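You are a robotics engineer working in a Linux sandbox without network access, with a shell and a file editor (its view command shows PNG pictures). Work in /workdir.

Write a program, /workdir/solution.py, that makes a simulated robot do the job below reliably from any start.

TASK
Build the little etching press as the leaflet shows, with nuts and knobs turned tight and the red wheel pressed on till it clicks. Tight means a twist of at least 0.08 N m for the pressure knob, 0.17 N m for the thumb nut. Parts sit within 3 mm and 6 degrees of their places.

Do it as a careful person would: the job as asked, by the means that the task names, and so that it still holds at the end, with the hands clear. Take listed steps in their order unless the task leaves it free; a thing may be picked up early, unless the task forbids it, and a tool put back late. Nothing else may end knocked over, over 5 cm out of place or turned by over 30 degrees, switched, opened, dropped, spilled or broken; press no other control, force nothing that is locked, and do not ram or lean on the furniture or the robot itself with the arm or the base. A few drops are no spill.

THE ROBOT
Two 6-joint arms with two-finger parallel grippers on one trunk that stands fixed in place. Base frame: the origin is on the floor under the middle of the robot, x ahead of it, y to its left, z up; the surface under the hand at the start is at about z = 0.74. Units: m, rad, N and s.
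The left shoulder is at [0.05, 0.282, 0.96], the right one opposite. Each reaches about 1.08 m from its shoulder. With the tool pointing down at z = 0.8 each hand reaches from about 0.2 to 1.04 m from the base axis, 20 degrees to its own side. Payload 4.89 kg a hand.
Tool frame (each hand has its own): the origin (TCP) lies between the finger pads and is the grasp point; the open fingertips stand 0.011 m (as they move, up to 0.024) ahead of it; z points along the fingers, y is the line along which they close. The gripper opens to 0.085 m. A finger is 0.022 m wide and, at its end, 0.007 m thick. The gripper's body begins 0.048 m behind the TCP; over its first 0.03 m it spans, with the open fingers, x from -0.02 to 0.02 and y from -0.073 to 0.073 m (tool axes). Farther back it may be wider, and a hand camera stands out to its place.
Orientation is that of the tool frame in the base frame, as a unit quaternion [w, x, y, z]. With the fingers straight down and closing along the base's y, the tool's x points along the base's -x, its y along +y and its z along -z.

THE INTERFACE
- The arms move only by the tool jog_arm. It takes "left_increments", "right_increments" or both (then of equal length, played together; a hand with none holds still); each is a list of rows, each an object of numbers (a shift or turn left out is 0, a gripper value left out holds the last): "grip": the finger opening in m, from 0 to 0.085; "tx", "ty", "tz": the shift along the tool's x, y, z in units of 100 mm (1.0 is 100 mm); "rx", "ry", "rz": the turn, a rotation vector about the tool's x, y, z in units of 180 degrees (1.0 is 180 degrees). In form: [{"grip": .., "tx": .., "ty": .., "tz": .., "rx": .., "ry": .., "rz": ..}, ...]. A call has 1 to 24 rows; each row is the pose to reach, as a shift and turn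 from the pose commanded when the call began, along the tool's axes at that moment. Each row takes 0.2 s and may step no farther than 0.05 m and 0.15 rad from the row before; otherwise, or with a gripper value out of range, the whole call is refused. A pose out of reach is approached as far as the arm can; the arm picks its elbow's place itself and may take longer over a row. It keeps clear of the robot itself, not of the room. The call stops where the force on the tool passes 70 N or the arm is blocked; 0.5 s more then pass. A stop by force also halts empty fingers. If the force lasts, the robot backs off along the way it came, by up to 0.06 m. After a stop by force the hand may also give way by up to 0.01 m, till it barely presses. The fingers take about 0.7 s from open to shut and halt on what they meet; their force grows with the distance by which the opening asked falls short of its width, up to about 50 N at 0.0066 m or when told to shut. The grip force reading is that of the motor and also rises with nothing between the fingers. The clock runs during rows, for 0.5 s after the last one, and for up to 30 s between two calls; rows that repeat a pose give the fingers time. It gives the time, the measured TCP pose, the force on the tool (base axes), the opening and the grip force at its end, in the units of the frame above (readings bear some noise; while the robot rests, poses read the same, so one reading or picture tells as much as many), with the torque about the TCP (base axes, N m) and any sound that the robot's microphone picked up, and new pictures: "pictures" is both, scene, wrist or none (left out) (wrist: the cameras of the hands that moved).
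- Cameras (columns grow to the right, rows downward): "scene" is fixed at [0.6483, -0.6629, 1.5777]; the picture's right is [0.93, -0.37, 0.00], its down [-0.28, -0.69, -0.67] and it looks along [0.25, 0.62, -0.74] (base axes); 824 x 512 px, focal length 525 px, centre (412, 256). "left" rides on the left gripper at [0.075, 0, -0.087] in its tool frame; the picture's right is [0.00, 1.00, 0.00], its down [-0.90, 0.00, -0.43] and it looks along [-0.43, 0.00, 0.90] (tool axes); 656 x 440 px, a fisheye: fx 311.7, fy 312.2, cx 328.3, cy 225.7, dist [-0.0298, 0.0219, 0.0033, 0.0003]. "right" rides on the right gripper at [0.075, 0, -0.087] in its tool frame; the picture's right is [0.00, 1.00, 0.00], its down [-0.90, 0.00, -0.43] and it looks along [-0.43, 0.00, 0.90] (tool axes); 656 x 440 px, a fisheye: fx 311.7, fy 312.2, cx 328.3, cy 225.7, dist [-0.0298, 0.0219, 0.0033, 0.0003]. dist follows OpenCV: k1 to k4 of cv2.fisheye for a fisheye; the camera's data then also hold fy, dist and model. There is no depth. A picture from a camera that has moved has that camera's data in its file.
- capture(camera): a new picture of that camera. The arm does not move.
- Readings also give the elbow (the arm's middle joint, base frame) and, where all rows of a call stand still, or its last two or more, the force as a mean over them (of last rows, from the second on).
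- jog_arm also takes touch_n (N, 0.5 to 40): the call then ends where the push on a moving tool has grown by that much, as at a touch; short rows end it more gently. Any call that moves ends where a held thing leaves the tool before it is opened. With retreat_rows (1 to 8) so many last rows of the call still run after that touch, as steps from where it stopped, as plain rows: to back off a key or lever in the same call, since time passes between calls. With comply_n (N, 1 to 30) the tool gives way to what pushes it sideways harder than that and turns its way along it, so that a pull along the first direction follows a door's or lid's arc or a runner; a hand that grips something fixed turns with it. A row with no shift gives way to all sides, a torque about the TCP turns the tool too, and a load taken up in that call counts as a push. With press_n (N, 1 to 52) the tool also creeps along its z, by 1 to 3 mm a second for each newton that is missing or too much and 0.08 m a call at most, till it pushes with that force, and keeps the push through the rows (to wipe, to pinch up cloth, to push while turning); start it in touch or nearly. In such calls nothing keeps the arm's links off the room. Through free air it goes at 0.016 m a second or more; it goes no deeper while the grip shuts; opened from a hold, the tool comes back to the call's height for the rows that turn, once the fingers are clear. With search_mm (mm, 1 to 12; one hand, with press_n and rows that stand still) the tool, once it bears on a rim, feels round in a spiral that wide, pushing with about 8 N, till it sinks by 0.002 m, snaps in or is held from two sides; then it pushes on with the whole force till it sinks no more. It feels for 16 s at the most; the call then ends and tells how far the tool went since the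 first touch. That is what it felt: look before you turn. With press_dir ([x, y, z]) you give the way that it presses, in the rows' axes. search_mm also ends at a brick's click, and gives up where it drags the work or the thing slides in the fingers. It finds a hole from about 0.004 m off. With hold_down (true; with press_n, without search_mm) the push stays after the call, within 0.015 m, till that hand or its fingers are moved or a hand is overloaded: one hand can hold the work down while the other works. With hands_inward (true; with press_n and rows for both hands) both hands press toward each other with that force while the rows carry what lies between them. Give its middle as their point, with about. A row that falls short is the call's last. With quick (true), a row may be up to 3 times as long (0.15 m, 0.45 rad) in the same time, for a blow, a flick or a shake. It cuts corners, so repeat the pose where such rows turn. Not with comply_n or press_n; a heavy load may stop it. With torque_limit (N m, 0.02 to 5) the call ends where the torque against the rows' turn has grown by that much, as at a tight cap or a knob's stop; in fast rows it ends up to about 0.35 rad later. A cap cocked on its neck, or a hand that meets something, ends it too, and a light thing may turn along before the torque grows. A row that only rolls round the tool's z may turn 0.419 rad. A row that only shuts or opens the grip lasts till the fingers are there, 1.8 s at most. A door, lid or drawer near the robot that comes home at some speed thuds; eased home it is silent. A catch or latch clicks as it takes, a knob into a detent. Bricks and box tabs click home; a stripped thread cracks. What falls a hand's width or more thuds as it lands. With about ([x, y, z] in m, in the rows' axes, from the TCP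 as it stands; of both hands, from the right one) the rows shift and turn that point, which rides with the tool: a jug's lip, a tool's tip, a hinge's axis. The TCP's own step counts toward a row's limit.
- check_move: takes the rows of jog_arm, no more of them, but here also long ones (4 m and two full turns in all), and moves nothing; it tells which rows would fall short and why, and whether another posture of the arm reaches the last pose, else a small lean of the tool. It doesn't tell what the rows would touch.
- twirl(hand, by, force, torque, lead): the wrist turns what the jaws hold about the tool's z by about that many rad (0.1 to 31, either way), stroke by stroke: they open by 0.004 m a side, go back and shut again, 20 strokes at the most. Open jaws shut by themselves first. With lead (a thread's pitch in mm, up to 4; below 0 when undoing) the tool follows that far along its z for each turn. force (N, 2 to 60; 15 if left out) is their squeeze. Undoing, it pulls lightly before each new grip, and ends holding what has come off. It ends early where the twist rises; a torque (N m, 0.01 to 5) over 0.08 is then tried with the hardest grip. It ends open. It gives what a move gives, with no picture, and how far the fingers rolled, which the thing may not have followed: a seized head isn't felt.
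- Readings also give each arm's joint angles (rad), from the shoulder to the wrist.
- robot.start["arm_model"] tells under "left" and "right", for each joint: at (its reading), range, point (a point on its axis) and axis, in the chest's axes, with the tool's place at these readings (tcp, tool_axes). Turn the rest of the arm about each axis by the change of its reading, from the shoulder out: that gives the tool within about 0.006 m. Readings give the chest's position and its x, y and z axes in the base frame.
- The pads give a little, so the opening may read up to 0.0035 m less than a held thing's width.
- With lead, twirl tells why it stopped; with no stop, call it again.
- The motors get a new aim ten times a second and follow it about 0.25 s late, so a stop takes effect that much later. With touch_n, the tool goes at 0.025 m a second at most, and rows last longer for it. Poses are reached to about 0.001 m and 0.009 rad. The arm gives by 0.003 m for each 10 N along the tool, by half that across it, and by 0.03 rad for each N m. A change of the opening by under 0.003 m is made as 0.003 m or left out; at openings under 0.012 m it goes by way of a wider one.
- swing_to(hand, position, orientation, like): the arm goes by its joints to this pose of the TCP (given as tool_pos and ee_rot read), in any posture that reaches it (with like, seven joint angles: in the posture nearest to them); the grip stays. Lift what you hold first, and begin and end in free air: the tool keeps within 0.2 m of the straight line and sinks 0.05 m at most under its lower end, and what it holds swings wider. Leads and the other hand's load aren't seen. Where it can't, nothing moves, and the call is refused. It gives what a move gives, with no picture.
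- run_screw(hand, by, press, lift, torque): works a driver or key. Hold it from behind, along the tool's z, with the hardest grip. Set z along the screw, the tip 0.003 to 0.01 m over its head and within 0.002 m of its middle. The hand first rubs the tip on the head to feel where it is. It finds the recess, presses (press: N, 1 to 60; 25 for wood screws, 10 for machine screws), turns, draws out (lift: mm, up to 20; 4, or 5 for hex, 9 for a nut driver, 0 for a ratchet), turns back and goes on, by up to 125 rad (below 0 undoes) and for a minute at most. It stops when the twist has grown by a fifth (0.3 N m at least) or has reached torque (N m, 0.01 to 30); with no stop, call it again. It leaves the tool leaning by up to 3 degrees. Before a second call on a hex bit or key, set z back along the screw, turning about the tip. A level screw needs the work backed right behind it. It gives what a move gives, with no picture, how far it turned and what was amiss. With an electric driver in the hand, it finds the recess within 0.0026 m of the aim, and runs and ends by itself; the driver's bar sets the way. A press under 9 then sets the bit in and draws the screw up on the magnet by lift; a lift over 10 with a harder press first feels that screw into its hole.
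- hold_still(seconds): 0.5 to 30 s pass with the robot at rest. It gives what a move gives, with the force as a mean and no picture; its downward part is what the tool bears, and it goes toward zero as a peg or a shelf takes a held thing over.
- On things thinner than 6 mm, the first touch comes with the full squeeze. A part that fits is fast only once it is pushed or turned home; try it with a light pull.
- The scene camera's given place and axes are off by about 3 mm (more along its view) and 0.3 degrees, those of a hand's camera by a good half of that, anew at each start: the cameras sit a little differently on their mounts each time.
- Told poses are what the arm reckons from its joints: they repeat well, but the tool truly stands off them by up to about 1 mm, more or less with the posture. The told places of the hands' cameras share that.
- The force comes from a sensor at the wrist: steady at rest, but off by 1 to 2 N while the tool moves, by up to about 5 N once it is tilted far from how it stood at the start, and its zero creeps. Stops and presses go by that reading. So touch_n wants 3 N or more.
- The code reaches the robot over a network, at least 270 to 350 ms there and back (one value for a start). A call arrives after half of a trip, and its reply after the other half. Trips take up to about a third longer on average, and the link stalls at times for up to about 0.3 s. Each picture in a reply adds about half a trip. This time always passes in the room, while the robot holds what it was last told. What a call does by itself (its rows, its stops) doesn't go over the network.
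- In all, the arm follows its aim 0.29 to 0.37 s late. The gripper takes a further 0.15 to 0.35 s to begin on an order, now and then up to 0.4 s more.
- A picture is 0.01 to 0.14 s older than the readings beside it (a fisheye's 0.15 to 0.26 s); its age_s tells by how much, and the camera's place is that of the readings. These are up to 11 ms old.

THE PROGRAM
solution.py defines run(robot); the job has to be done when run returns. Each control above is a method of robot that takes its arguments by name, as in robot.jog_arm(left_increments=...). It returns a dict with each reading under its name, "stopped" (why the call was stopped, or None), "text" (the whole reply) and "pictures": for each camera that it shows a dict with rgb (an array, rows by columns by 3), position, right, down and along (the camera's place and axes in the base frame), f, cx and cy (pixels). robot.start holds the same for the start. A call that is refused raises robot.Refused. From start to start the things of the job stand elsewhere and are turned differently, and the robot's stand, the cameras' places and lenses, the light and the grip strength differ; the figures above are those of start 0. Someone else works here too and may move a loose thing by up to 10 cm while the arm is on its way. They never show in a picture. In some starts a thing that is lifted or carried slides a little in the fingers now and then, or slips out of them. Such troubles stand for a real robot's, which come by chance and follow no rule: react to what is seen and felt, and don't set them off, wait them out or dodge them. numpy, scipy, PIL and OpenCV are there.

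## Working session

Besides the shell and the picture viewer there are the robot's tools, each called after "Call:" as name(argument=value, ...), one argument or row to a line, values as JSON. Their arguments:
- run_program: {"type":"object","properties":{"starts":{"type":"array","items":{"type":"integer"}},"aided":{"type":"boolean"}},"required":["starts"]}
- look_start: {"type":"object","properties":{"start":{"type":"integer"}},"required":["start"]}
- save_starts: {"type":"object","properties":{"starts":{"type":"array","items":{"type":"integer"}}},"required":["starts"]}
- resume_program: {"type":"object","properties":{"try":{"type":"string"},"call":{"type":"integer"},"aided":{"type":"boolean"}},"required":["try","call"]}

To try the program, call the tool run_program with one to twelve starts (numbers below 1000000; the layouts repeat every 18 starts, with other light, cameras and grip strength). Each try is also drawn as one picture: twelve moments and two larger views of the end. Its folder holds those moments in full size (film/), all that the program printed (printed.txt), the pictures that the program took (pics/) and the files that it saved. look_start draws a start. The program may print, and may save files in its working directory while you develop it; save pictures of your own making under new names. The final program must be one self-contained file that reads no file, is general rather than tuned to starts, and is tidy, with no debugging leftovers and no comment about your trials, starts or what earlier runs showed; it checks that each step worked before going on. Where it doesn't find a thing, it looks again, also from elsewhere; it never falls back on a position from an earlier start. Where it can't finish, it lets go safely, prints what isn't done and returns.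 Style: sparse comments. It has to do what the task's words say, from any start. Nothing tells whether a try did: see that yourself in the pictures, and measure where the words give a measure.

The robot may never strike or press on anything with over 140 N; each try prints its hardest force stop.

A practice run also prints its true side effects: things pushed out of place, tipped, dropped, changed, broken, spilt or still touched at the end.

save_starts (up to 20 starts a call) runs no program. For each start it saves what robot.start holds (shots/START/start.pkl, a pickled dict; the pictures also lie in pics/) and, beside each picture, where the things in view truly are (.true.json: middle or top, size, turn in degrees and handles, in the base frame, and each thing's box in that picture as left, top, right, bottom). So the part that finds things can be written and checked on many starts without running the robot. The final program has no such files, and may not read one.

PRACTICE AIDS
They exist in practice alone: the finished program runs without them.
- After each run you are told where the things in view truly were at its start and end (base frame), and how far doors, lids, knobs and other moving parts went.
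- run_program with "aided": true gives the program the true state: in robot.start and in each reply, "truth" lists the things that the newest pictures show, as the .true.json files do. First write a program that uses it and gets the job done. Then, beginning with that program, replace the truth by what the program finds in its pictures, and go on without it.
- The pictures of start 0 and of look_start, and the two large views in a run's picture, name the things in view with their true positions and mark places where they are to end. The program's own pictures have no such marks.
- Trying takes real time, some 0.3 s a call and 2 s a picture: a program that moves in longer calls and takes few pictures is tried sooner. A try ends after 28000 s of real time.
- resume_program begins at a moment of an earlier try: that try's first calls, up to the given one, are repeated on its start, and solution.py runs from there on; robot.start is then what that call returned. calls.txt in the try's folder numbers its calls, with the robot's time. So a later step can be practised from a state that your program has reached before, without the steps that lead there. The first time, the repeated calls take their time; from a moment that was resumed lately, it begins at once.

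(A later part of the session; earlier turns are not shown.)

```bash
cd /workdir/src; cat f_find.py g_bench.py
```

```text
# ---------------------------------------------------------------- finding things

PLATE_HEIGHT = 0.761


def blueness(rgb):
    return (rgb[..., 2] - rgb[..., 0]) / (rgb[..., 2] + rgb[..., 0] + 20)


def spot_press(views):
    """The pose of the blue base plate, from where the views see blue at its height; None if they don't."""
    cell = 3 * MM
    ground = np.stack(np.meshgrid(np.arange(0.5, 1.15, cell), np.arange(-0.5, 0.5, cell), [PLATE_HEIGHT],
                                  indexing="ij"), -1)[:, :, 0]
    seen, blue = 0, 0
    for view in views:
        uv = view.project(ground)
        shown = view.shows(uv)
        seen, blue = seen + shown, blue + (shown & (blueness(view.colours(uv)) > 0.08))
    mask = ((seen > 1) & (blue > 0.7 * seen)).astype(np.uint8)
    for operation, size in ((cv2.MORPH_CLOSE, 3), (cv2.MORPH_OPEN, 7)):
        mask = cv2.morphologyEx(mask, operation, np.ones((size, size), np.uint8))
    labels = cv2.connectedComponents(mask)[1]
    points = ground[(labels == np.bincount(labels.ravel(), (blue * mask).ravel()).argmax()) & (mask > 0)]
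    if len(points) * cell ** 2 < 0.012:
        return None
    yaw = min(range(-45, 46), key=lambda a: np.ptp(points @ turn(Z, a), axis=0)[:2].prod())
    local = points @ turn(Z, yaw)
    T = pose(turn(Z, yaw) @ (local.min(0) + local.max(0)) / 2, turn(Z, yaw))
    starts = [shifted(T, np.array([x, y, 0]) * MM) for x in (-16, -8, 0, 8) for y in (-10, 0, 10)]
    views = sorted(views, key=lambda view: np.linalg.norm(view.eye - T[:3, 3] + 0.1 * X))
    freedom = twist((X, Y), (Z,), 6, 2)
    T = max((fit(views[:4], BASE, S, freedom, reaches=(8, 6, 3), step=8 * MM) for S in starts), key=lambda f: f[1])[0]
    return fit(views[:10], BASE, T, np.vstack([twist((X, Y), (Z,), 1, 0.3), twist((Z,), (), 0.3)]), None, (4, 3), 4 * MM)[0]


# Brightness, warmth and greenness beside the board's wood, and how much each varies.
TINTS = {"grey": ((-0.38, -0.29, -0.05), (0.25, 0.07, 0.04)), "steel": ((-0.1, -0.28, -0.04), (0.6, 0.12, 0.05)),
         "cream": ((0.18, -0.12, 0.0), (0.25, 0.06, 0.03)), "brass": ((-0.35, 0.62, 0.19), (0.7, 0.33, 0.09)),
         "blue": ((-0.6, -0.8, -0.01), (0.5, 0.25, 0.08)), "brown": ((-0.95, 0.1, -0.1), (0.35, 0.16, 0.06)),
         "black": ((-1.3, -0.24, -0.05), (0.5, 0.2, 0.06)), "red": ((-1.0, 0.85, -0.4), (0.7, 0.35, 0.16)),
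         "slate": ((-0.55, -0.1, -0.01), (0.5, 0.25, 0.08))}
TABLE_TINT = (0.17, -0.27, -0.04)
PIXEL, CELL, LEVEL, RIM = 1.3 * MM, 2 * MM, 3 * MM, 56


def tint(rgb):
    return np.log(rgb + 8) @ np.array([(1 / 3, 1, -0.5), (1 / 3, 0, 1), (1 / 3, -1, -0.5)], np.float32)


def likeness(tints, look):
    usual, spread = np.array(TINTS[look], np.float32)
    return 1 / (1 + (((tints - usual) / spread) ** 2).sum(-1) ** 2 / 4)


def wood_tint(view, B):
    """The tint that the board's wood has in this picture."""
    ground = patch((-260, 140), 560, 0)[::89] * MM
    floor = floor_under(ground)
    uv = view.project(apply(B, ground + np.outer(floor, Z)))
    tints = tint(view.colours(uv)) - np.outer(floor == TABLE_TOP, TABLE_TINT)
    return np.median(tints[view.shows(uv)], 0).astype(np.float32)


class Evidence:
    """How well the views agree, for each place and height over the bench, on a level edge or on a colour."""

    def __init__(self, views, B, known):
        self.xs, self.ys = np.arange(-0.27, 0.2, CELL), np.arange(-0.56, 0.56, CELL)
        self.maps, self.layers = [], {}
        side = np.arange(-300, 301) * PIXEL
        square = np.stack(np.meshgrid(side, side, [0], indexing="ij"), -1)[:, :, 0]
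        for view in views:
            eye = apply(inverse(B), view.eye)
            uv = view.project(apply(B, square + eye * [1, 1, 0]))
            rgb, weight = view.colours(uv), view.shows(uv) * (1 + dot(square, square) / eye[2] ** 2) ** -1.5
            rays = apply(inverse(B), known.outline(view, None, 1.5 * MM)[0]) - eye
            cells = np.rint(rays[:, :2] * eye[2] / -rays[:, 2:] / PIXEL + 300).astype(int)
            fresh = np.ones(weight.shape, np.uint8)
            fresh[tuple(cells[((cells >= 0) & (cells <= 600)).all(1)].T)] = 0
            fresh = cv2.erode(fresh, np.ones((3, 3), np.uint8))
            dx, dy = (cv2.Sobel(rgb, -1, k, 1 - k, scale=1 / 8) for k in (0, 1))
            xx, xy, yy = dot(dx, dx), dot(dx, dy), dot(dy, dy)
            power = [np.sqrt(np.abs(xx * s * s - 2 * xy * s * c + yy * c * c))
                     for c, s, _ in np.float32([turn(Z, 22.5 * k)[:, 0] for k in range(8)])]
            clear = [np.maximum(power[k] - 1.5 * power[k - 4] - 1, 0) * fresh for k in range(8)]
            tints = tint(rgb) - wood_tint(view, B)
            maps = {"seen": 1, **{k: cv2.blur(c / (c + 5), (2, 2)) for k, c in enumerate(clear)},
                    **{look: likeness(tints, look) for look in TINTS}}
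            self.maps.append((eye, {key: np.pad(m * weight * 255, 1).astype(np.uint8) for key, m in maps.items()}))

    def layer(self, key, level):
        if (key, level) not in self.layers:
            total = np.zeros((len(self.xs), len(self.ys)), np.float32)
            for eye, maps in self.maps:
                i, j = (np.clip(np.rint((a - e) * eye[2] / (eye[2] - level * LEVEL) / PIXEL + 301.5), 0, 602).astype(int)
                        for a, e in zip((self.xs, self.ys), eye))
                total += maps[key][i][:, j]
            if key != "seen":
                total = np.pad(total / (self.layer("seen", level) + 100) * 255, RIM).astype(np.uint8)
            self.layers[key, level] = total
        return self.layers[key, level]

    def match(self, points, keys):
        """The mean evidence at these points, for each shift of them over the bench."""
        score = np.zeros((len(self.xs), len(self.ys)), np.uint16)
        for (i, j, level), key in zip(np.rint(points / [CELL, CELL, LEVEL] + [RIM, RIM, 0]).astype(int), keys):
            score += self.layer(key, level)[i:i + len(self.xs), j:j + len(self.ys)]
        return score * np.float32(1 / 255 / len(points))

    def guesses(self, kind, rest):
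        """The likeliest poses, in the board's frame, of a kind that lies in this way."""
        T, yaws, points, tangents, spots, looks = rest
        ground = np.stack(np.meshgrid(self.xs, self.ys, [0], indexing="ij"), -1)[:, :, 0]
        inside = -Shape([box((-205, 145), 400, 900, "wood")]).distance(ground.reshape(-1, 3)).reshape(ground.shape[:2])
        racks = (RESTS.distance(ground.reshape(-1, 3)).reshape(inside.shape) < 0.07) & kind.racked
        reach, found = np.hypot(*points.T[:2]).max(), []
        floors = [(TABLE_TOP, (inside < 0) * (0.7 if reach > 0.04 else 1)), (BOARD_TOP, (inside > -5 * MM) & ~racks),
                  (RACK_TOP, racks) if kind.racked else (-16.5 * MM, ((inside < 6 * MM) & (inside > -reach)) * 0.85)]
        for height, allowed in floors:
            best, best_yaw = np.zeros((2,) + inside.shape, np.float32)
            for yaw in yaws:
                S = pose(Z * height, turn(Z, yaw))
                ways = np.rint((np.degrees(np.arctan2(tangents[:, 1], tangents[:, 0])) + yaw) / 22.5).astype(int) % 8
                first, second = (self.match(apply(S, points[half]), ways[half]) for half in (slice(22), slice(22, 44)))
                score = np.sqrt(first * second) * (self.match(apply(S, spots), looks) + 0.1) ** 2
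                best_yaw[score > best] = yaw
                best = np.maximum(best, score)
            best = (best * allowed).astype(np.float32)
            around = np.ones((int(reach / CELL / 4) * 2 + 3,) * 2, np.uint8)
            found += [(best[i, j], pose(ground[i, j] + Z * height, turn(Z, best_yaw[i, j])) @ T)
                      for i, j in np.argwhere((best == cv2.dilate(best, around)) & (best > 0.02))]
        return (T for _, T in sorted(found, key=lambda f: -f[0]))


@functools.lru_cache(maxsize=None)
def rests_of(kind):
    """Each way that a kind may lie: its pose, the turns that tell apart, and what shows from above."""
    found = []
    for up in kind.ups:
        R = align(unit(up), Z)
        T = pose(-(R @ kind.middle) * [1, 1, 0] - Z * (kind.skin @ R[2]).min(), R)
        shape, eye = kind.shape.at(T), Z * 0.4
        points, tangents = shape.edges(eye, MM)
        level = shape.showing(eye, points, tangents) & (np.abs(tangents[:, 2]) < 0.8)
        halves = [np.nonzero(level & (np.abs(tangents[:, :2]).argmax(1) == k))[0] for k in (0, 1)]
        keep = np.concatenate([half[np.linspace(0, len(half) - 1, 22).astype(int)] for half in halves])
        rays = unit(np.random.default_rng(0).uniform(*np.percentile(points, (0, 100), 0), (200, 3)) - eye)
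        depth, solid, _ = shape.cast(eye, rays)
        hit = np.nonzero((depth < 8) & np.isin(shape.look[solid], list(TINTS)))[0][:20]
        spots = eye + rays[hit] * depth[hit, None]
        sunk = spots * [1, 1, 0] + np.outer(spots[:, 2] * np.linspace(0.1, 1, len(hit)), Z)
        spots = np.where(shape.distance(sunk)[:, None] < -3 * MM, sunk, spots)
        same = [a for a in (15, 180, 360) if np.abs(kind.alike[:, :3, :3] - R.T @ turn(Z, a) @ R).max((1, 2)).min() < 0.01]
        step = np.degrees(3 * MM / np.hypot(*points.T[:2]).max())
        yaws = np.linspace(0, same[0], 1 if same[0] == 15 else int(same[0] / step / 2 + 1) * 2, endpoint=False)
        found.append((T, yaws, points[keep], tangents[keep], spots, shape.look[solid[hit]]))
    return found


def best_views(views, point, count):
    """The nearest views of a point, all from the same camera."""
    shown = sorted((v for v in views if v.shows(v.project(point[None]))[0]), key=lambda v: np.linalg.norm(v.eye - point))
    return [view for view in shown if view.camera == shown[0].camera][:count]


def refit(views, kind, T, freedom, others, reaches=(8, 4, 3)):
    """Fits a part, turning it about its middle."""
    middle = pose(apply(T, kind.middle))
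    step = np.clip(kind.size / 24, 1.2 * MM, 4 * MM)
    M, support = fit(views, kind.shape.at(inverse(middle) @ T), middle, freedom, others, reaches, step)
    return M @ inverse(middle) @ T, support


def judge(views, part, others, B):
    """How well the edges bear a part out, whether its colours do, and how much speaks for it in all."""
    shape, looks, tints = part.shape, [], []
    points = apply(part.T, part.kind.skin[::len(part.kind.skin) // 500 + 1]) * 0.85 + part.middle * 0.15
    for view in views:
        rays, uv = unit(points - view.eye), view.project(points)
        depth, solid, _ = shape.cast(view.eye, rays)
        seen = (depth < others.cast(view.eye, rays)[0]) & (depth < 8) & view.shows(uv)
        looks.append(shape.look[solid[seen]])
        tints.append(tint(view.colours(uv)[seen]) - wood_tint(view, B))
    looks, tints = np.concatenate(looks), np.vstack(tints)
    shown = sorted((look for look in TINTS if (looks == look).sum() > 5), key=lambda look: -(looks == look).sum())
    colours = np.array([likeness(tints[looks == look], look).mean() for look in shown])
    found = measure(views, part.kind.shape, part.T, others, 3, 1.5 * MM)
    if not found or not len(colours):
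        return 0.0, False, 0.0
    place, weight = edge_peaks(*found[:2])
    edges = (weight * np.exp(-place ** 2 / 2)).max(1)
    if DEBUG: part.colours=colours
    return edges.mean(), colours[0] > 0.48 and colours.min() > 0.17, (edges - 0.17).sum() / len(views) * (1 + (colours - 0.35).sum())


def floor_under(points):
    """The height of the board or the table under points in the board's frame."""
    return np.where(BOARD.distance(points * [1, 1, 0] + Z * BOARD_TOP) < 0.1 * MM, BOARD_TOP, TABLE_TOP)


def settle(views, part, others, B):
    """Fits a part that rests flat or, at the board's edge, may have tipped over it."""
    kind, T = part.kind, inverse(B) @ part.T
    skin, middle = apply(T, kind.skin), apply(T, kind.middle)
    floor = floor_under(skin)
    flat = np.vstack([twist((X, Y), (Z,), 2.5, 4), twist((Z,), (), 0.2)])
    if floor.min() == floor.max() and abs(skin[:, 2].min() - floor[0]) < 2 * MM or kind.size > 0.11:
        part.T = refit(views, kind, part.T, flat, others)[0]
        return
    outward = -X if middle[0] < -0.17 else X if middle[0] > 0.12 else Y * np.sign(middle[1])
    tipped = twist((X, Y, Z), (X, Y, Z), 1.5, np.degrees(3 * MM / kind.size))
    fits = []
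    for degrees in (0, 11, 22):
        S = turned(T, turn(np.cross(Z, outward), degrees), middle + Z * 0.005)
        skin = apply(S, kind.skin)
        S, support = refit(views[:4], kind, B @ shifted(S, Z * (floor_under(skin) - skin[:, 2]).max()), flat, others, (8, 4))
        fits += [(support + 0.03, S)] * (degrees == 0)
        if support > 0.2:
            fits.append(refit(views, kind, S, tipped, others, (6, 4, 3))[::-1])
    part.T = max(fits, key=lambda f: f[0])[1]


DEBUG=[]
def clashes(part, shape):
    return shape.near(part.middle, part.kind.size).distance(apply(part.T, part.kind.core)).min() < -0.5 * MM


def find_parts(views, B, kinds, known):
    """Finds a part for each of these kinds beside what is known, the clearest first. B is the board's frame."""
    scenery, solid = known + FURNITURE.at(B), known + (RESTS + KEEP_OUT).at(B)
    evidence = Evidence(views, B, scenery)
    guesses = {kind: [(evidence.guesses(kind, rest), rest[1][-1] > 180) for rest in rests_of(kind)] for kind in set(kinds)}
    missing, tried, found = list(kinds), [], []

    def weigh(part):
        best, others = best_views(views, part.middle, 6), scenery.near(part.middle, 0.2)
        if len(best) < 2:
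            return 0.0
        settle(best, part, others, B)
        tried.append((*judge(best, part, others, B), part))
        return tried[-1][0]

    for more, enough in ((1, 0.45), (2, 0.35), (4, 0.3), (6, 0.27), (8, 0.25)):
        for kind in dict.fromkeys(missing):
            for poses, sided in guesses[kind]:
                free = (part for part in (Part(kind, B @ T) for T in poses) if not clashes(part, solid))
                for part in itertools.islice(free, missing.count(kind) + more):
                    other_way = Part(kind, turned(part.T, turn(Z, 180), part.middle))
                    if weigh(part) > 0.22 and sided:
                        weigh(other_way)
        rivals = []
        if DEBUG: DEBUG[:]=[tried]
        for edges, coloured, _, part in sorted(tried, key=lambda t: -t[2]):
            if part.kind in missing and coloured and not any(clashes(part, shape) for shape in rivals + [solid]):
                rivals.append(part.shape)
                if edges > enough:
                    missing.remove(part.kind)
                    found.append(part)
                    solid += part.shape
                    note("found", part.kind.name, enough, edges, apply(inverse(B), part.middle) / MM, angle(part.T[:3, 2], Z))
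    return found


# ---------------------------------------------------------------- the bench

class Bench:
    """The arms, the board (B), the press (P) and the parts, as far as they are known."""

    def __init__(self, robot):
        self.B, self.P, self.parts, self.surveys = None, None, [], 0
        self.arms = [Arm(robot, name) for name in ("left", "right")]

    def loose(self, kind=None):
        return [part for part in self.parts if not part.built and kind in (None, part.kind)]

    def press(self, *without):
        return sum((part.shape for part in self.parts if part.built and part not in without), BASE.at(self.P))

    def things(self, *without):
        return sum((p.shape for p in self.loose() if p not in without), FURNITURE.at(self.B) + self.press(*without))

    def room(self, *without):
        if self.B is None:
            return Room(Shape([box((560, 1500), 900, (700, 915), "rack")]))
        return Room(self.things(*without) + KEEP_OUT.at(self.B))

    def travel(self, arm, goal, opening=None, look=False):
        """Takes the hand to a pose through free air."""
        if goal is None:
            raise Trouble("a place is out of reach")
        opening = arm.opening if opening is None else opening
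        width = opening if arm.part is None else arm.width
        path = route(arm, self.room(arm.part), goal, width, 0.04 if arm.part is None else 0.03)
        stopped = arm.follow(path + [goal] * (2 if look else 0), None if arm.part else opening, look)
        if stopped:
            raise Trouble(f"the {arm.name} arm was {stopped}")
        return arm.view() if look else None

    def park(self, arm):
        rest = pose((0.42, -0.56 * arm.side, 1.02), DOWN)
        if gap(arm.T, rest)[0] > 0.02:
            self.travel(arm, rest)

    def go(self, arm, goal, opening=None, look=False):
        self.park(self.arms[self.arms[0] is arm])
        return self.travel(arm, goal, opening, look)

    def survey(self):
        """Pictures of the whole work area from above; each survey takes them from other places."""
        views, R = [], turn(Z, (0, 30, -30)[self.surveys % 3]) @ DOWN
        for arm, ys in zip(self.arms, ((0.40, 0.24, 0.08), (-0.40, -0.24, -0.08))):
            spots = [(x, y + stagger - 0.04 * (self.surveys % 2))
                     for x, stagger, order in ((0.63, -0.03, 1), (0.73, 0.03, -1), (0.82, 0, 1)) for y in ys[::order]]
            shots = [self.go(arm, arm.drawn_in(pose((x, y, 0.965), R)), WIDE_OPEN, True) for x, y in spots]
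            views += shots if self.surveys else arm.calibrate(shots)
        self.surveys += 1
        return views

    def take_stock(self, kinds, step):
        """Surveys the bench till a loose part of each of these kinds is known, three times at the most."""
        for _ in range(3):
            views = self.survey()
            if self.B is None:
                self.B = self.P = spot_press(views)
                if self.B is None:
                    continue
            self.parts = [part for part in self.parts if part.built or self.still_there(views, part)]
            missing = collections.Counter(kinds) - collections.Counter(part.kind for part in self.loose())
            if missing:
                known = sum((part.shape for part in self.loose()), self.press())
                self.parts += find_parts(views, self.B, list(missing.elements()), known)
            if len(self.loose(step.kind)) < kinds.count(step.kind):
                self.look_in_seat(views, step)
            note("stock", len(self.loose()), len(kinds), [k.name for k in missing] if len(missing) < 6 else "", survey=views)
            if len(self.loose()) >= len(kinds):
                return

    def still_there(self, views, part):
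        views, others = best_views(views, part.middle, 6), self.things(part).near(part.middle, 0.2)
        if len(views) < 2:
            return False
        settle(views, part, others, self.B)
        edges, coloured, _ = judge(views, part, others, self.B)
        return coloured and edges > 0.4

    def look_in_seat(self, views, step):
        """Looks whether a missing part has dropped into its seat."""
        part = Part(step.kind, self.P @ step.seat)
        views, others = best_views(views, part.middle, 5), self.things()
        if len(views) > 1 and not clashes(part, others):
            part.T = refit(views, part.kind, self.sight(views, part) @ step.seat, step.play, others)[0]
            edges, coloured, _ = judge(views, part, others, self.B)
            note("in seat", edges, coloured, (inverse(self.P) @ part.T)[:3, 3] / MM)
            if coloured and edges > 0.3:
                part.way = self.P[:3, :3] @ step.way
                self.parts.append(part)

    def sight(self, views, part):
        """The pose of the press as these views show it around a part. Follows the press if it has slid."""
        centre = pose(part.middle)
        shape = self.press(part).at(inverse(centre))
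        slight = np.vstack([twist((X, Y, Z), (Z,), 0.7, 0.15), twist((), (X, Y), 0, 0.1)])
        T, support = fit(views, shape, centre, slight, part.shape, (5, 3))
        if support < 0.35:
            starts = [shifted(centre, np.array([x, y, 0]) * MM) for x in (-6, 0, 6, 12) for y in (-6, 0, 6)]
            found = [fit(views, shape, S, twist((X, Y), (Z,), 3, 1.5), part.shape, (8, 5, 3), 4 * MM) for S in starts]
            S, better = max(found, key=lambda f: f[1])
            note("press lost", support, better, (S[:3, 3] - centre[:3, 3]) / MM)
            if better > support + 0.12:
                self.follow_press(S @ inverse(centre) @ self.P, 1)
                return self.P
        note("press", support, (T[:3, 3] - centre[:3, 3]) / MM, np.degrees(rotvec(T[:3, :3])), (self.P[:3, 3] - self.B[:3, 3]) / MM)
        seen = T @ inverse(centre) @ self.P
        if support > 0.35:
            self.follow_press(seen, 0.4)
        return seen

    def follow_press(self, seen, share):
        """Lets the known press slide on the board, by a share of the way to where it is seen."""
        yaw = rotvec(seen[:3, :3] @ self.P[:3, :3].T) * Z
        P = nudge(self.P, share * np.r_[(seen - self.P)[:3, 3] * [1, 1, 0], yaw])
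        for part in self.parts:
            if part.built:
                part.T = P @ inverse(self.P) @ part.T
        self.P = P

    def free_places(self, part, rest):
        """For the spots on the board with the most room, the best first: the poses in which a part can lie there."""
        spots = np.array([(x, y, -12) for x in range(-190, 0, 10) for y in range(-380, 380, 10)]) * MM
        others = Shape(s for s in self.things(part).solids if s[4] not in ("table", "wood")).at(inverse(self.B))
        beside_press = np.maximum(-spots[:, 0] - 0.06, np.abs(spots[:, 1]) - 0.11)
        room = np.minimum(others.distance(spots + Z * 0.004), beside_press * 0.7)
        rim = np.minimum(spots[:, 0] + 0.205, 0.4 - np.abs(spots[:, 1]))
        worth = np.minimum(room, 0.075) + np.minimum(rim, 0.045) - 0.02 * np.abs(spots[:, 1])
        skin, spins = part.kind.shape.skin(9 * MM), part.kind.alike[::len(part.kind.alike) // 12 or 1]
        for _ in range(4):
            best = spots[worth.argmax()]
            worth[np.linalg.norm(spots - best, axis=1) < 0.06] = -np.inf
            poses = [pose(best, turn(Z, yaw)) @ rest for yaw in range(0, 360, 30)]
            yield [self.B @ T @ S for T in poses if others.distance(apply(T, skin)).min() > 0.01
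                   and floor_under(apply(T, skin)).min() == BOARD_TOP for S in spins]
```

```bash
cd /workdir/src; cat h_hand.py i_screw.py j_build.py
```

```text
# ---------------------------------------------------------------- taking and leaving parts

def close_on(arm, part, grip, width):
    """Goes straight to a part that lies ahead of the open hand, and shuts the fingers on it."""
    hand = part.T @ grip
    ahead = unit(arm.aim[:3, 3] - hand[:3, 3])
    path = arm.line(shifted(hand, ahead * min(0.02, gap(arm.aim, hand)[0]))) + [hand]
    for _ in range(2):
        if not arm.follow(path, touch_n=8) or gap(arm.T, hand)[0] < 2.5 * MM:
            break
        path = arm.line(hand)
    else:
        raise Trouble("the fingers met something on their way to it")
    arm.grip(0)
    note("closed", arm.width / MM, width / MM, (arm.T[:3, 3] - hand[:3, 3]) / MM, arm.force)
    if not -3.5 * MM < arm.width - width < 2.5 * MM:
        raise Trouble("the fingers did not take it as they should")
    missed = (inverse(hand) @ arm.T)[:3, 3] * [1, 0, 1]
    arm.part, part.grip, part.width = part, grip @ pose(missed), width


def pick(bench, part, plan):
    arm, visit = plan.arm, plan.visits[0]
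    view = bench.go(arm, shifted(visit.T @ plan.grip, visit.way), visit.opening, look=True)
    T, support = refit([view], part.kind, visit.T, twist((X, Y), (Z,), 2, 2), bench.things(part))
    note("hover", part.kind.name, support, (T[:3, 3] - visit.T[:3, 3]) / MM, np.degrees(gap(T, visit.T)[1]), view=view, shapes=[part.kind.shape.at(T)], others=bench.things(part))
    if support > 0.24 and gap(T, visit.T)[0] < 5 * MM:
        part.T = T
    elif part.doubted:
        part.T = visit.T
    else:
        part.doubted = True
        raise Trouble("it is not where it was")
    part.origin = visit._replace(T=part.T)
    arm.move(shifted(part.T @ plan.grip, visit.way))
    close_on(arm, part, plan.grip, plan.width)
    lift(arm, visit.way)


def lift(arm, way):
    """Draws the held part out in a straight line."""
    stopped = arm.move(shifted(arm.aim, way), 0.015)
    if stopped:
        raise Trouble(f"the {arm.name} arm was {stopped}")


def holds(arm):
    return arm.part is not None and arm.width > arm.part.width - 5 * MM


def measure_grip(bench, arm, view):
    """Measures how the part sits in the fingers."""
    part, (x, y, z) = arm.part, view.tool[:3, :3].T
    if not holds(arm):
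        raise Trouble("it slipped out of the fingers")
    centre, others = pose(view.tool[:3, 3] + z * 0.01), bench.things(part)
    guess = inverse(centre) @ view.tool @ inverse(part.grip)
    shape, freedom = part.kind.shape.at(guess), np.vstack([twist((x, z), (y,), 1.5, 2), twist((y,), (x, z), 0.4, 0.3)])
    slides = [np.zeros(6)] + [np.r_[(a * x + b * z) * 0.004, c * y * 0.12]
                              for a, b, c in itertools.product((-1, 0, 1), (0, 1, 2), (-1, 0, 1)) if (a + b + c) % 2]
    found = [fit([view], shape, nudge(centre, s), freedom, others, (8, 4, 3), 1.5 * MM) for s in slides]
    T, support = max(found, key=lambda f: f[1] + 0.06 * (f is found[0]))
    part.T = (T if support > 0.2 else centre) @ guess
    part.grip = inverse(part.T) @ view.tool
    note("held", support, found[0][1], (T[:3, 3] - centre[:3, 3]) @ view.tool[:3, :3] / MM, np.degrees(rotvec(T[:3, :3])) @ view.tool[:3, :3], view=view, shapes=[part.shape])


def bring(bench, arm, visit):
    """Takes the held part to just outside its way in. Gives the view from there."""
    part, planned = arm.part, arm.part.grip
    outside = shifted(visit.T @ planned, visit.way + unit(visit.way) * 0.012)
    view = bench.go(arm, arm.drawn_in(outside), look=True)
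    measure_grip(bench, arm, view)
    far, wide = gap(planned, part.grip)
    if far > 2.5 * MM or wide > 0.05:
        stop = Stop([visit.T], visit.way, (visit.opening - part.width,), -0.5 * MM)
        if not plan_grip([arm], bench.room(part), (part.grip[None], np.array([part.width]), 0), [stop]):
            raise Trouble("it has slid too far in the fingers")
    return view


def lower(arm, seat, way):
    """Brings the held part home along its way, feeling round where it catches. Tells whether it got there."""
    hand, out = seat @ arm.part.grip, unit(way)
    arm.move(shifted(hand, way))
    left, searches = np.linalg.norm(way), [3, 4]
    for _ in range(9):
        ahead = (arm.aim[:3, 3] - hand[:3, 3]) @ out
        stopped = arm.move(shifted(arm.aim, -out * (ahead + 0.004)), 0.01, touch_n=12 if arm.part.kind.size > 0.05 else 8)
        before, left = left, (arm.T[:3, 3] - hand[:3, 3]) @ out
        note("lowered", stopped and stopped[30:70], (arm.T[:3, 3] - hand[:3, 3]) / MM, arm.force, arm.torque)
        if not holds(arm):
            raise Trouble("it slipped out of the fingers")
        if left < 3 * MM:
            return True
        if before - left < 1.5 * MM:
            if not searches:
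                break
            arm.press(-out, 10, search_mm=searches.pop(0))
            note("searched", (arm.T[:3, 3] - hand[:3, 3]) / MM, arm.force, arm.reply["stopped"])
    lift(arm, way - out * left)
    return False


def release(arm, visit):
    part, arm.part = arm.part, None
    part.T, part.way, part.doubted = arm.T @ inverse(part.grip), visit.way, False
    arm.grip(visit.opening)
    arm.move(shifted(arm.aim, visit.way), 0.02)


def set_down(bench, arm, visit):
    """Leaves the held part on the bench."""
    part = arm.part
    for _ in range(3):
        view = bench.go(arm, arm.drawn_in(shifted(visit.T @ part.grip, visit.way + Z * 0.012)), look=True)
        measure_grip(bench, arm, view)
        if lower(arm, visit.T, visit.way):
            release(arm, visit)
            part.T = shifted(part.T, Z * (visit.T[2, 3] - part.T[2, 3]))
            return
    raise Trouble("it cannot be set down")


# ---------------------------------------------------------------- turning nuts and knobs

class Stroke:
    """A grip on a nut or knob, and the angles between which the hand can turn with it."""

    def __init__(self, arm, grip, width, first, last):
        self.arm, self.grip, self.width, self.first, self.last = arm, grip, width, first, last
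        self.loose, self.upright = width + 0.009, grip[2, 2] < -0.995

    def hand(self, seat, degrees):
        return seat @ pose(R=turn(Z, degrees)) @ self.grip

    def path(self, seat, start, end, step, lead=0.0):
        return [self.hand(shifted(seat, Z * lead * (a - start) / 360), a)
                for a in np.linspace(start, end, int(abs(end - start) / step) + 2)[1:]]

    def angle(self, seat):
        """Where in its sweep the hand stands."""
        middle = (self.first + self.last) / 2
        return middle + np.degrees(rotvec(self.arm.T[:3, :3] @ self.hand(seat, middle)[:3, :3].T))[2]

    def go_back(self, seat, closing=None):
        """Opens the fingers and turns back to the start of the sweep."""
        back = self.path(seat, self.angle(seat), self.first, 24 if self.upright else 16)
        self.arm.follow([self.arm.aim] + back + back[-1:] * 2, self.loose, closing=closing, quick=True)

    def twist(self, seat):
        """How hard the thread resists the hand, about its own axis."""
        return (self.arm.torque + np.cross(self.arm.T[:3, 3] - seat[:3, 3], self.arm.force))[2]


def plan_stroke(arms, room, kind, seat):
    """The arm and grip with the best sweep about a seat, or None."""
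    grips, widths, costs = grips_of(kind)
    angles = np.arange(-360, 361, 10)
    spins = np.array([seat @ pose(R=turn(Z, a)) for a in angles])

    def longest(ok):
        runs = [list(run) for good, run in itertools.groupby(range(len(ok)), lambda k: ok[k]) if good]
        run = max(runs, key=len, default=[0])
        extra = max(0, len(run) - 31) // 2
        return run[extra:extra + 31]

    def worth(option):
        return option[0] + 40 / len(longest(option[3]))

    options = []
    for arm, g in itertools.product(arms, np.nonzero(grips[:, 2, 2] < -0.75)[0]):
        ease = strain(arm, spins @ grips[g], Z * 0.02)
        roll = np.abs(arm.joints_for(spins @ grips[g])[:, 5])
        off_axis = np.linalg.norm(grips[g][:2, 3]) / 0.01
        options.append([costs[g] + off_axis + 0.3 * ease.min(), arm, g, np.isfinite(ease) & (roll < 2.7), False])
    for _ in range(60):
        best = min(options, key=worth)
        _, arm, g, ok, checked = best
        run = longest(ok)
        if len(run) < 5:
            break
        if checked:
            return Stroke(arm, grips[g], widths[g], angles[run[-1]], angles[run[0]])
        for k in np.nonzero(ok[:36])[0]:
            if min(room.clearance(spins[k] @ grips[g], widths[g] + more) for more in (0, 0.009)) < 1.3 * MM:
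                ok[k::36] = False
        best[4] = True
    return None


def tighten(stroke, seat, torque):
    """Turns on in small steps with the hardest grip. Tells whether the twist came up to this torque."""
    stroke.go_back(seat)
    zero = stroke.twist(seat)
    stroke.arm.grip(0)
    for degrees in np.arange(stroke.first - 3, stroke.last, -3.5)[:18]:
        stroke.arm.move(stroke.hand(seat, degrees))
        note("tighten", stroke.first - degrees, stroke.twist(seat) - zero, stroke.arm.force, stroke.arm.heard)
        if stroke.twist(seat) - zero > torque:
            return True
    return False


def screw_down(bench, part, step):
    """Turns a nut or knob that stands on its thread till it is tight. Gives the arm that did it."""
    stroke = plan_stroke(bench.arms, bench.room(part), part.kind, bench.P @ step.home)
    if stroke is None:
        raise Trouble("no hand can turn it")
    arm, height = stroke.arm, (inverse(bench.P) @ part.T)[2, 3] - step.home[2, 3]
    standing = shifted(step.home, Z * height)
    note("stroke plan", arm.name, angle(stroke.grip[:3, 2], -Z), stroke.grip[:3, 3] / MM, stroke.first, stroke.last)
    view = bench.go(arm, arm.drawn_in(shifted(stroke.hand(bench.P @ standing, stroke.first), Z * 0.03)), stroke.loose, True)
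    guess = bench.sight([view], part) @ standing
    seat, support = refit([view], part.kind, guess, twist((X, Y), (), 0.7), bench.things(part), (5, 3))
    note("standing", support, (seat[:3, 3] - guess[:3, 3]) / MM, view=view, shapes=[part.kind.shape.at(seat)], others=bench.things(part))
    seat = pose((seat if support > 0.3 else guess)[:3, 3], bench.P[:3, :3])
    arm.move(shifted(stroke.hand(seat, stroke.first), Z * 0.02))
    arm.move(stroke.hand(seat, stroke.first), 0.015, touch_n=8)
    turns, tight = height / step.pitch, False
    while turns > -3 and not tight:
        stroke.go_back(seat, stroke.width - 0.0055)
        zero, f0 = stroke.twist(seat), arm.force
        lead, pace = step.pitch * (turns > 0), 24 if stroke.upright else 11
        free_to = max(stroke.last, stroke.first - 360 * max(0, turns - 0.1))
        path = stroke.path(seat, stroke.first, free_to, pace, lead)
        if free_to > stroke.last:
            path += stroke.path(shifted(seat, Z * lead * (free_to - stroke.first) / 360), free_to, stroke.last, 7, lead)
        stopped = arm.follow(path, torque_limit=0.1, quick=True)
        done = max(stroke.first - stroke.angle(seat), 20) / 360
        turns, seat = turns - done, shifted(seat, -Z * lead * done)
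        note("stroke", turns, arm.width / MM, f0, arm.force, stroke.twist(seat) - zero, stopped and stopped[30:70])
        tight = bool(stopped) and tighten(stroke, seat, step.torque)
    arm.grip(stroke.loose)
    arm.move(shifted(arm.aim, Z * 0.025), 0.02)
    if not tight:
        raise Trouble("it does not come tight")
    return arm


# ---------------------------------------------------------------- building

class Step:
    """A part's place in the press and the straight way to it, in mm.

    A nut or knob comes to rest short of its place; it has a pitch, and a torque to reach."""

    def __init__(self, kind, place, way, short=0.0, pitch=0.0, torque=0.0):
        self.kind, self.home, self.way = kind, pose(np.array(place) * MM), way * MM
        self.seat, self.pitch, self.torque = shifted(self.home, unit(way) * short * MM), pitch * MM, torque
        self.play = twist((X, Y), (Z,), 2, 1.5) if kind.racked else twist((unit(way),), (), 2)

    def stop(self, P):
        return Stop(P @ self.seat @ self.kind.alike, P[:3, :3] @ self.way, (0.007, 0.004))


STEPS = ([Step(FRAME, (x, 0, 0), Z * 153) for x in (45, -45)]
         + [Step(DRIVE_ROLLER, (0, 0, 34), Z * 99), Step(BED, (0, 0, 50), Z * 75),
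            Step(GREY_FELT, (0, 0, 58), Z * 67), Step(CREAM_FELT, (0, 0, 63), Z * 62),
            Step(TOP_ROLLER, (0, 0, 84), Z * 49)]
         + [Step(BLOCK, (x, 0, 90.3), Z * 35) for x in (45, -45)]
         + [Step(BAR, (x, 0, 119), Z * 33) for x in (45, -45)]
         + [Step(NUT, (j * 45, k * 40, 131), Z * 16, 5.8, 1.0, 0.27) for j, k in PAIRS[::-1]]
         + [Step(KNOB, (x, 0, 114), Z * 17, 7.2, 1.25, 0.17) for x in (45, -45)]
         + [Step(WHEEL, (-65, 0, 34), -X * 23)])


def pickup(part):
    return Stop(part.T @ part.kind.alike, part.way, (0.016, 0.008, 0.004))


class Builder:
    def __init__(self, bench):
        self.bench, self.todo, self.failures, self.in_doubt = bench, list(STEPS), 0, True

    def choices(self, kind):
        """The grips of a kind; after a failure their order is shaken up."""
        grips, widths, costs = grips_of(kind)
        return grips, widths, costs + np.random.default_rng(self.failures).random(len(costs)) * self.failures

    def room_at(self, step, part):
        """The room as it will be when a step is due."""
        earlier = (s.kind.shape.at(self.bench.P @ s.home) for s in self.todo[:self.todo.index(step)])
        return Room(sum(earlier, self.bench.things(part) + KEEP_OUT.at(self.bench.B)))

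    def plan(self, room, part, *stops):
        return plan_grip(self.bench.arms, room, self.choices(part.kind), [pickup(part), *stops])

    def plan_aside(self, part):
        """A move to a free spot from where the part can go to its seat, or else one that at least turns it over."""
        bench, kind = self.bench, part.kind
        step = next(step for step in self.todo if step.kind is kind)
        room, later = bench.room(part), self.room_at(step, part)
        rests = [rest[0] for rest in rests_of(kind)][kind is KNOB:]
        other_rests = [rest for rest in rests if angle(rest[2, :3], part.T[2, :3]) > 45]
        for rest, final in [(rests[0], True)] + [(rest, False) for rest in other_rests]:
            for poses in bench.free_places(part, rest):
                for _ in range(3):
                    plan = poses and self.plan(room, part, Stop(poses, Z * HOVER, (0.012, 0.006)))
                    if not plan:
                        break
                    there = Part(kind, plan.visits[1].T)
                    if not final or self.plan(later, there, step.stop(bench.P)):
                        return plan
                    poses = [T for T in poses if gap(T, there.T)[1] > 0.6]
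        return None

    def move_aside(self, part):
        plan = self.plan_aside(part)
        if plan:
            note("aside", part.kind.name, plan.cost, plan.arm.name, [angle((v.T @ plan.grip)[:3, 2], -Z) for v in plan.visits], apply(inverse(self.bench.B), plan.visits[1].T[:3, 3]) / MM, angle(plan.visits[1].T[:3, 2], Z))
            pick(self.bench, part, plan)
            set_down(self.bench, plan.arm, plan.visits[1])
        return plan is not None

    def make_room(self):
        """Moves away the parts that the growing press would hem in."""
        for step in {step.kind: step for step in self.todo[2:]}.values():
            for part in self.bench.loose(step.kind):
                if BASE.at(self.bench.P).distance(part.middle[None])[0] < 0.06 and not part.kind.racked:
                    if not self.plan(self.room_at(step, part), part):
                        self.move_aside(part)

    def choose(self, step):
        """The handiest part for a step and the plan for it. Rearranges the parts where there is none."""
        bench, moved = self.bench, []
        for _ in range(5):
            parts = bench.loose(step.kind)
            if not parts:
                raise Trouble("it is not to be seen")
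            options = [(part, self.plan(bench.room(part), part, step.stop(bench.P))) for part in parts]
            part, plan = min(options, key=lambda option: option[1].cost if option[1] else np.inf)
            if plan:
                note("plan", part.kind.name, plan.cost, plan.arm.name, [round(angle((v.T @ plan.grip)[:3, 2], -Z)) for v in plan.visits], plan.grip[:3, 3] / MM, [round(v.opening / MM) for v in plan.visits])
                return part, plan
            neighbours = [p for p in bench.loose() if p not in parts + moved and p.kind.size < 0.11
                          and p.shape.distance(apply(part.T, part.kind.skin)).min() < 0.05]
            moved.append(next((p for p in parts + neighbours if self.move_aside(p)), None))
            if moved[-1] is None:
                break
        raise Trouble("no hand can get at it")

    def inspect(self, arm, part, place):
        """The part's pose and that of its place as the hand's camera sees both; None if the part isn't there."""
        bench, views = self.bench, [arm.view()]
        for side in (1, -1, 0):
            part.T = bench.P @ place
            seat = bench.sight(views, part) @ place
            T, support = refit(views, part.kind, seat, self.todo[0].play, bench.things(part), (6, 4, 3))
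            note("inspect", support, (T[:3, 3] - seat[:3, 3]) / MM, np.degrees(gap(T, seat)[1]), view=views[-1], shapes=[part.kind.shape.at(T)], others=bench.things(part))
            if support > 0.24:
                return T, seat
            if side:
                above = pose(seat[:3, 3] * [1, 1, 0] + [-0.03, side * 0.04, 0.97], DOWN)
                views = views[side > 0:] + [bench.go(arm, arm.drawn_in(above), WIDE_OPEN, True)]
        return None

    def insert(self, part, step, plan):
        """Puts the held part in its seat, and moves it again where it is seen to sit off."""
        bench, arm, visit = self.bench, plan.arm, plan.visits[1]
        place = inverse(bench.P) @ visit.T
        arm.heard = ""
        for _ in range(4):
            view = bring(bench, arm, visit._replace(T=bench.P @ place))
            if lower(arm, bench.sight([view], part) @ place, visit.way):
                break
        else:
            raise Trouble("it does not go in")
        if step.kind is WHEEL:
            self.press_on(arm, unit(visit.way))
        for limit in (1.2, 1.6, 2.0, 2.6) if part.kind.racked else (2.8, 2.8):
            grip, width = part.grip, part.width
            release(arm, visit)
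            seen = self.inspect(arm, part, place)
            if seen is None:
                raise Trouble("it is not to be seen in its seat")
            far, wide = gap(*seen)
            if far < limit * MM and wide < 0.04 or step.kind is WHEEL:
                part.T = bench.P @ place
                part.built = True
                return
            part.T = seen[0]
            bench.go(arm, shifted(part.T @ grip, visit.way), visit.opening)
            close_on(arm, part, grip, width)
            lift(arm, unit(visit.way) * 0.008)
            if not lower(arm, seen[1], unit(visit.way) * 0.008):
                break
        raise Trouble("it does not sit right")

    def press_on(self, arm, out):
        """Pushes the wheel on, harder and harder, till it clicks."""
        start = arm.T[:3, 3]
        for force in (14, 20, 26, 31, 36, 41, 46, 52):
            if arm.heard:
                return
            arm.press(-out, force, 4)
            note("pushed", force, (arm.T[:3, 3] - start) / MM, arm.force, arm.heard)
        if not arm.heard:
            raise Trouble("it does not click")

    def install(self, step):
        bench = self.bench
        part = next((p for p in bench.parts if p.built and p.kind is step.kind
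                     and gap(p.T, bench.P @ step.seat)[0] < 0.02), None)
        if part is None:
            part, plan = self.choose(step)
            pick(bench, part, plan)
            self.insert(part, step, plan)
        if step.pitch:
            arm = screw_down(bench, part, step)
            seen = self.inspect(arm, part, step.home)
            if seen is None or gap(*seen)[0] > 3 * MM:
                raise Trouble("it is not screwed down")

    def free_hands(self):
        """Puts back what a hand still holds, and takes the hands out of the way."""
        bench = self.bench
        for arm in bench.arms:
            if holds(arm):
                set_down(bench, arm, arm.part.origin)
            elif arm.part:
                bench.parts.remove(arm.part)
                arm.part = None
            elif arm.opening == 0:
                arm.grip(arm.width + 0.008)

    def build(self):
        bench = self.bench
        while self.todo:
            step = self.todo[0]
            try:
                if self.in_doubt:
                    self.free_hands()
                    bench.take_stock([s.kind for s in STEPS[len(bench.parts) - len(bench.loose()):]], step)
                    if bench.B is None:
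                        raise Trouble("the base is not to be seen")
                    self.in_doubt = False
                    self.make_room()
                note("step", len(STEPS) - len(self.todo), builder=self)
                self.install(step)
                self.todo, self.failures = self.todo[1:], 0
            except Trouble as trouble:
                print(f"{step.kind.name}: {trouble}")
                note("trouble", builder=self)
                self.failures, self.in_doubt = self.failures + 1, True
                if self.failures > 3:
                    return


def run(robot):
    builder = Builder(Bench(robot))
    builder.build()
    builder.free_hands()
    for arm in builder.bench.arms:
        builder.bench.park(arm)
    print("Not done: " + ", ".join(step.kind.name for step in builder.todo) if builder.todo else "The press is built.")
```

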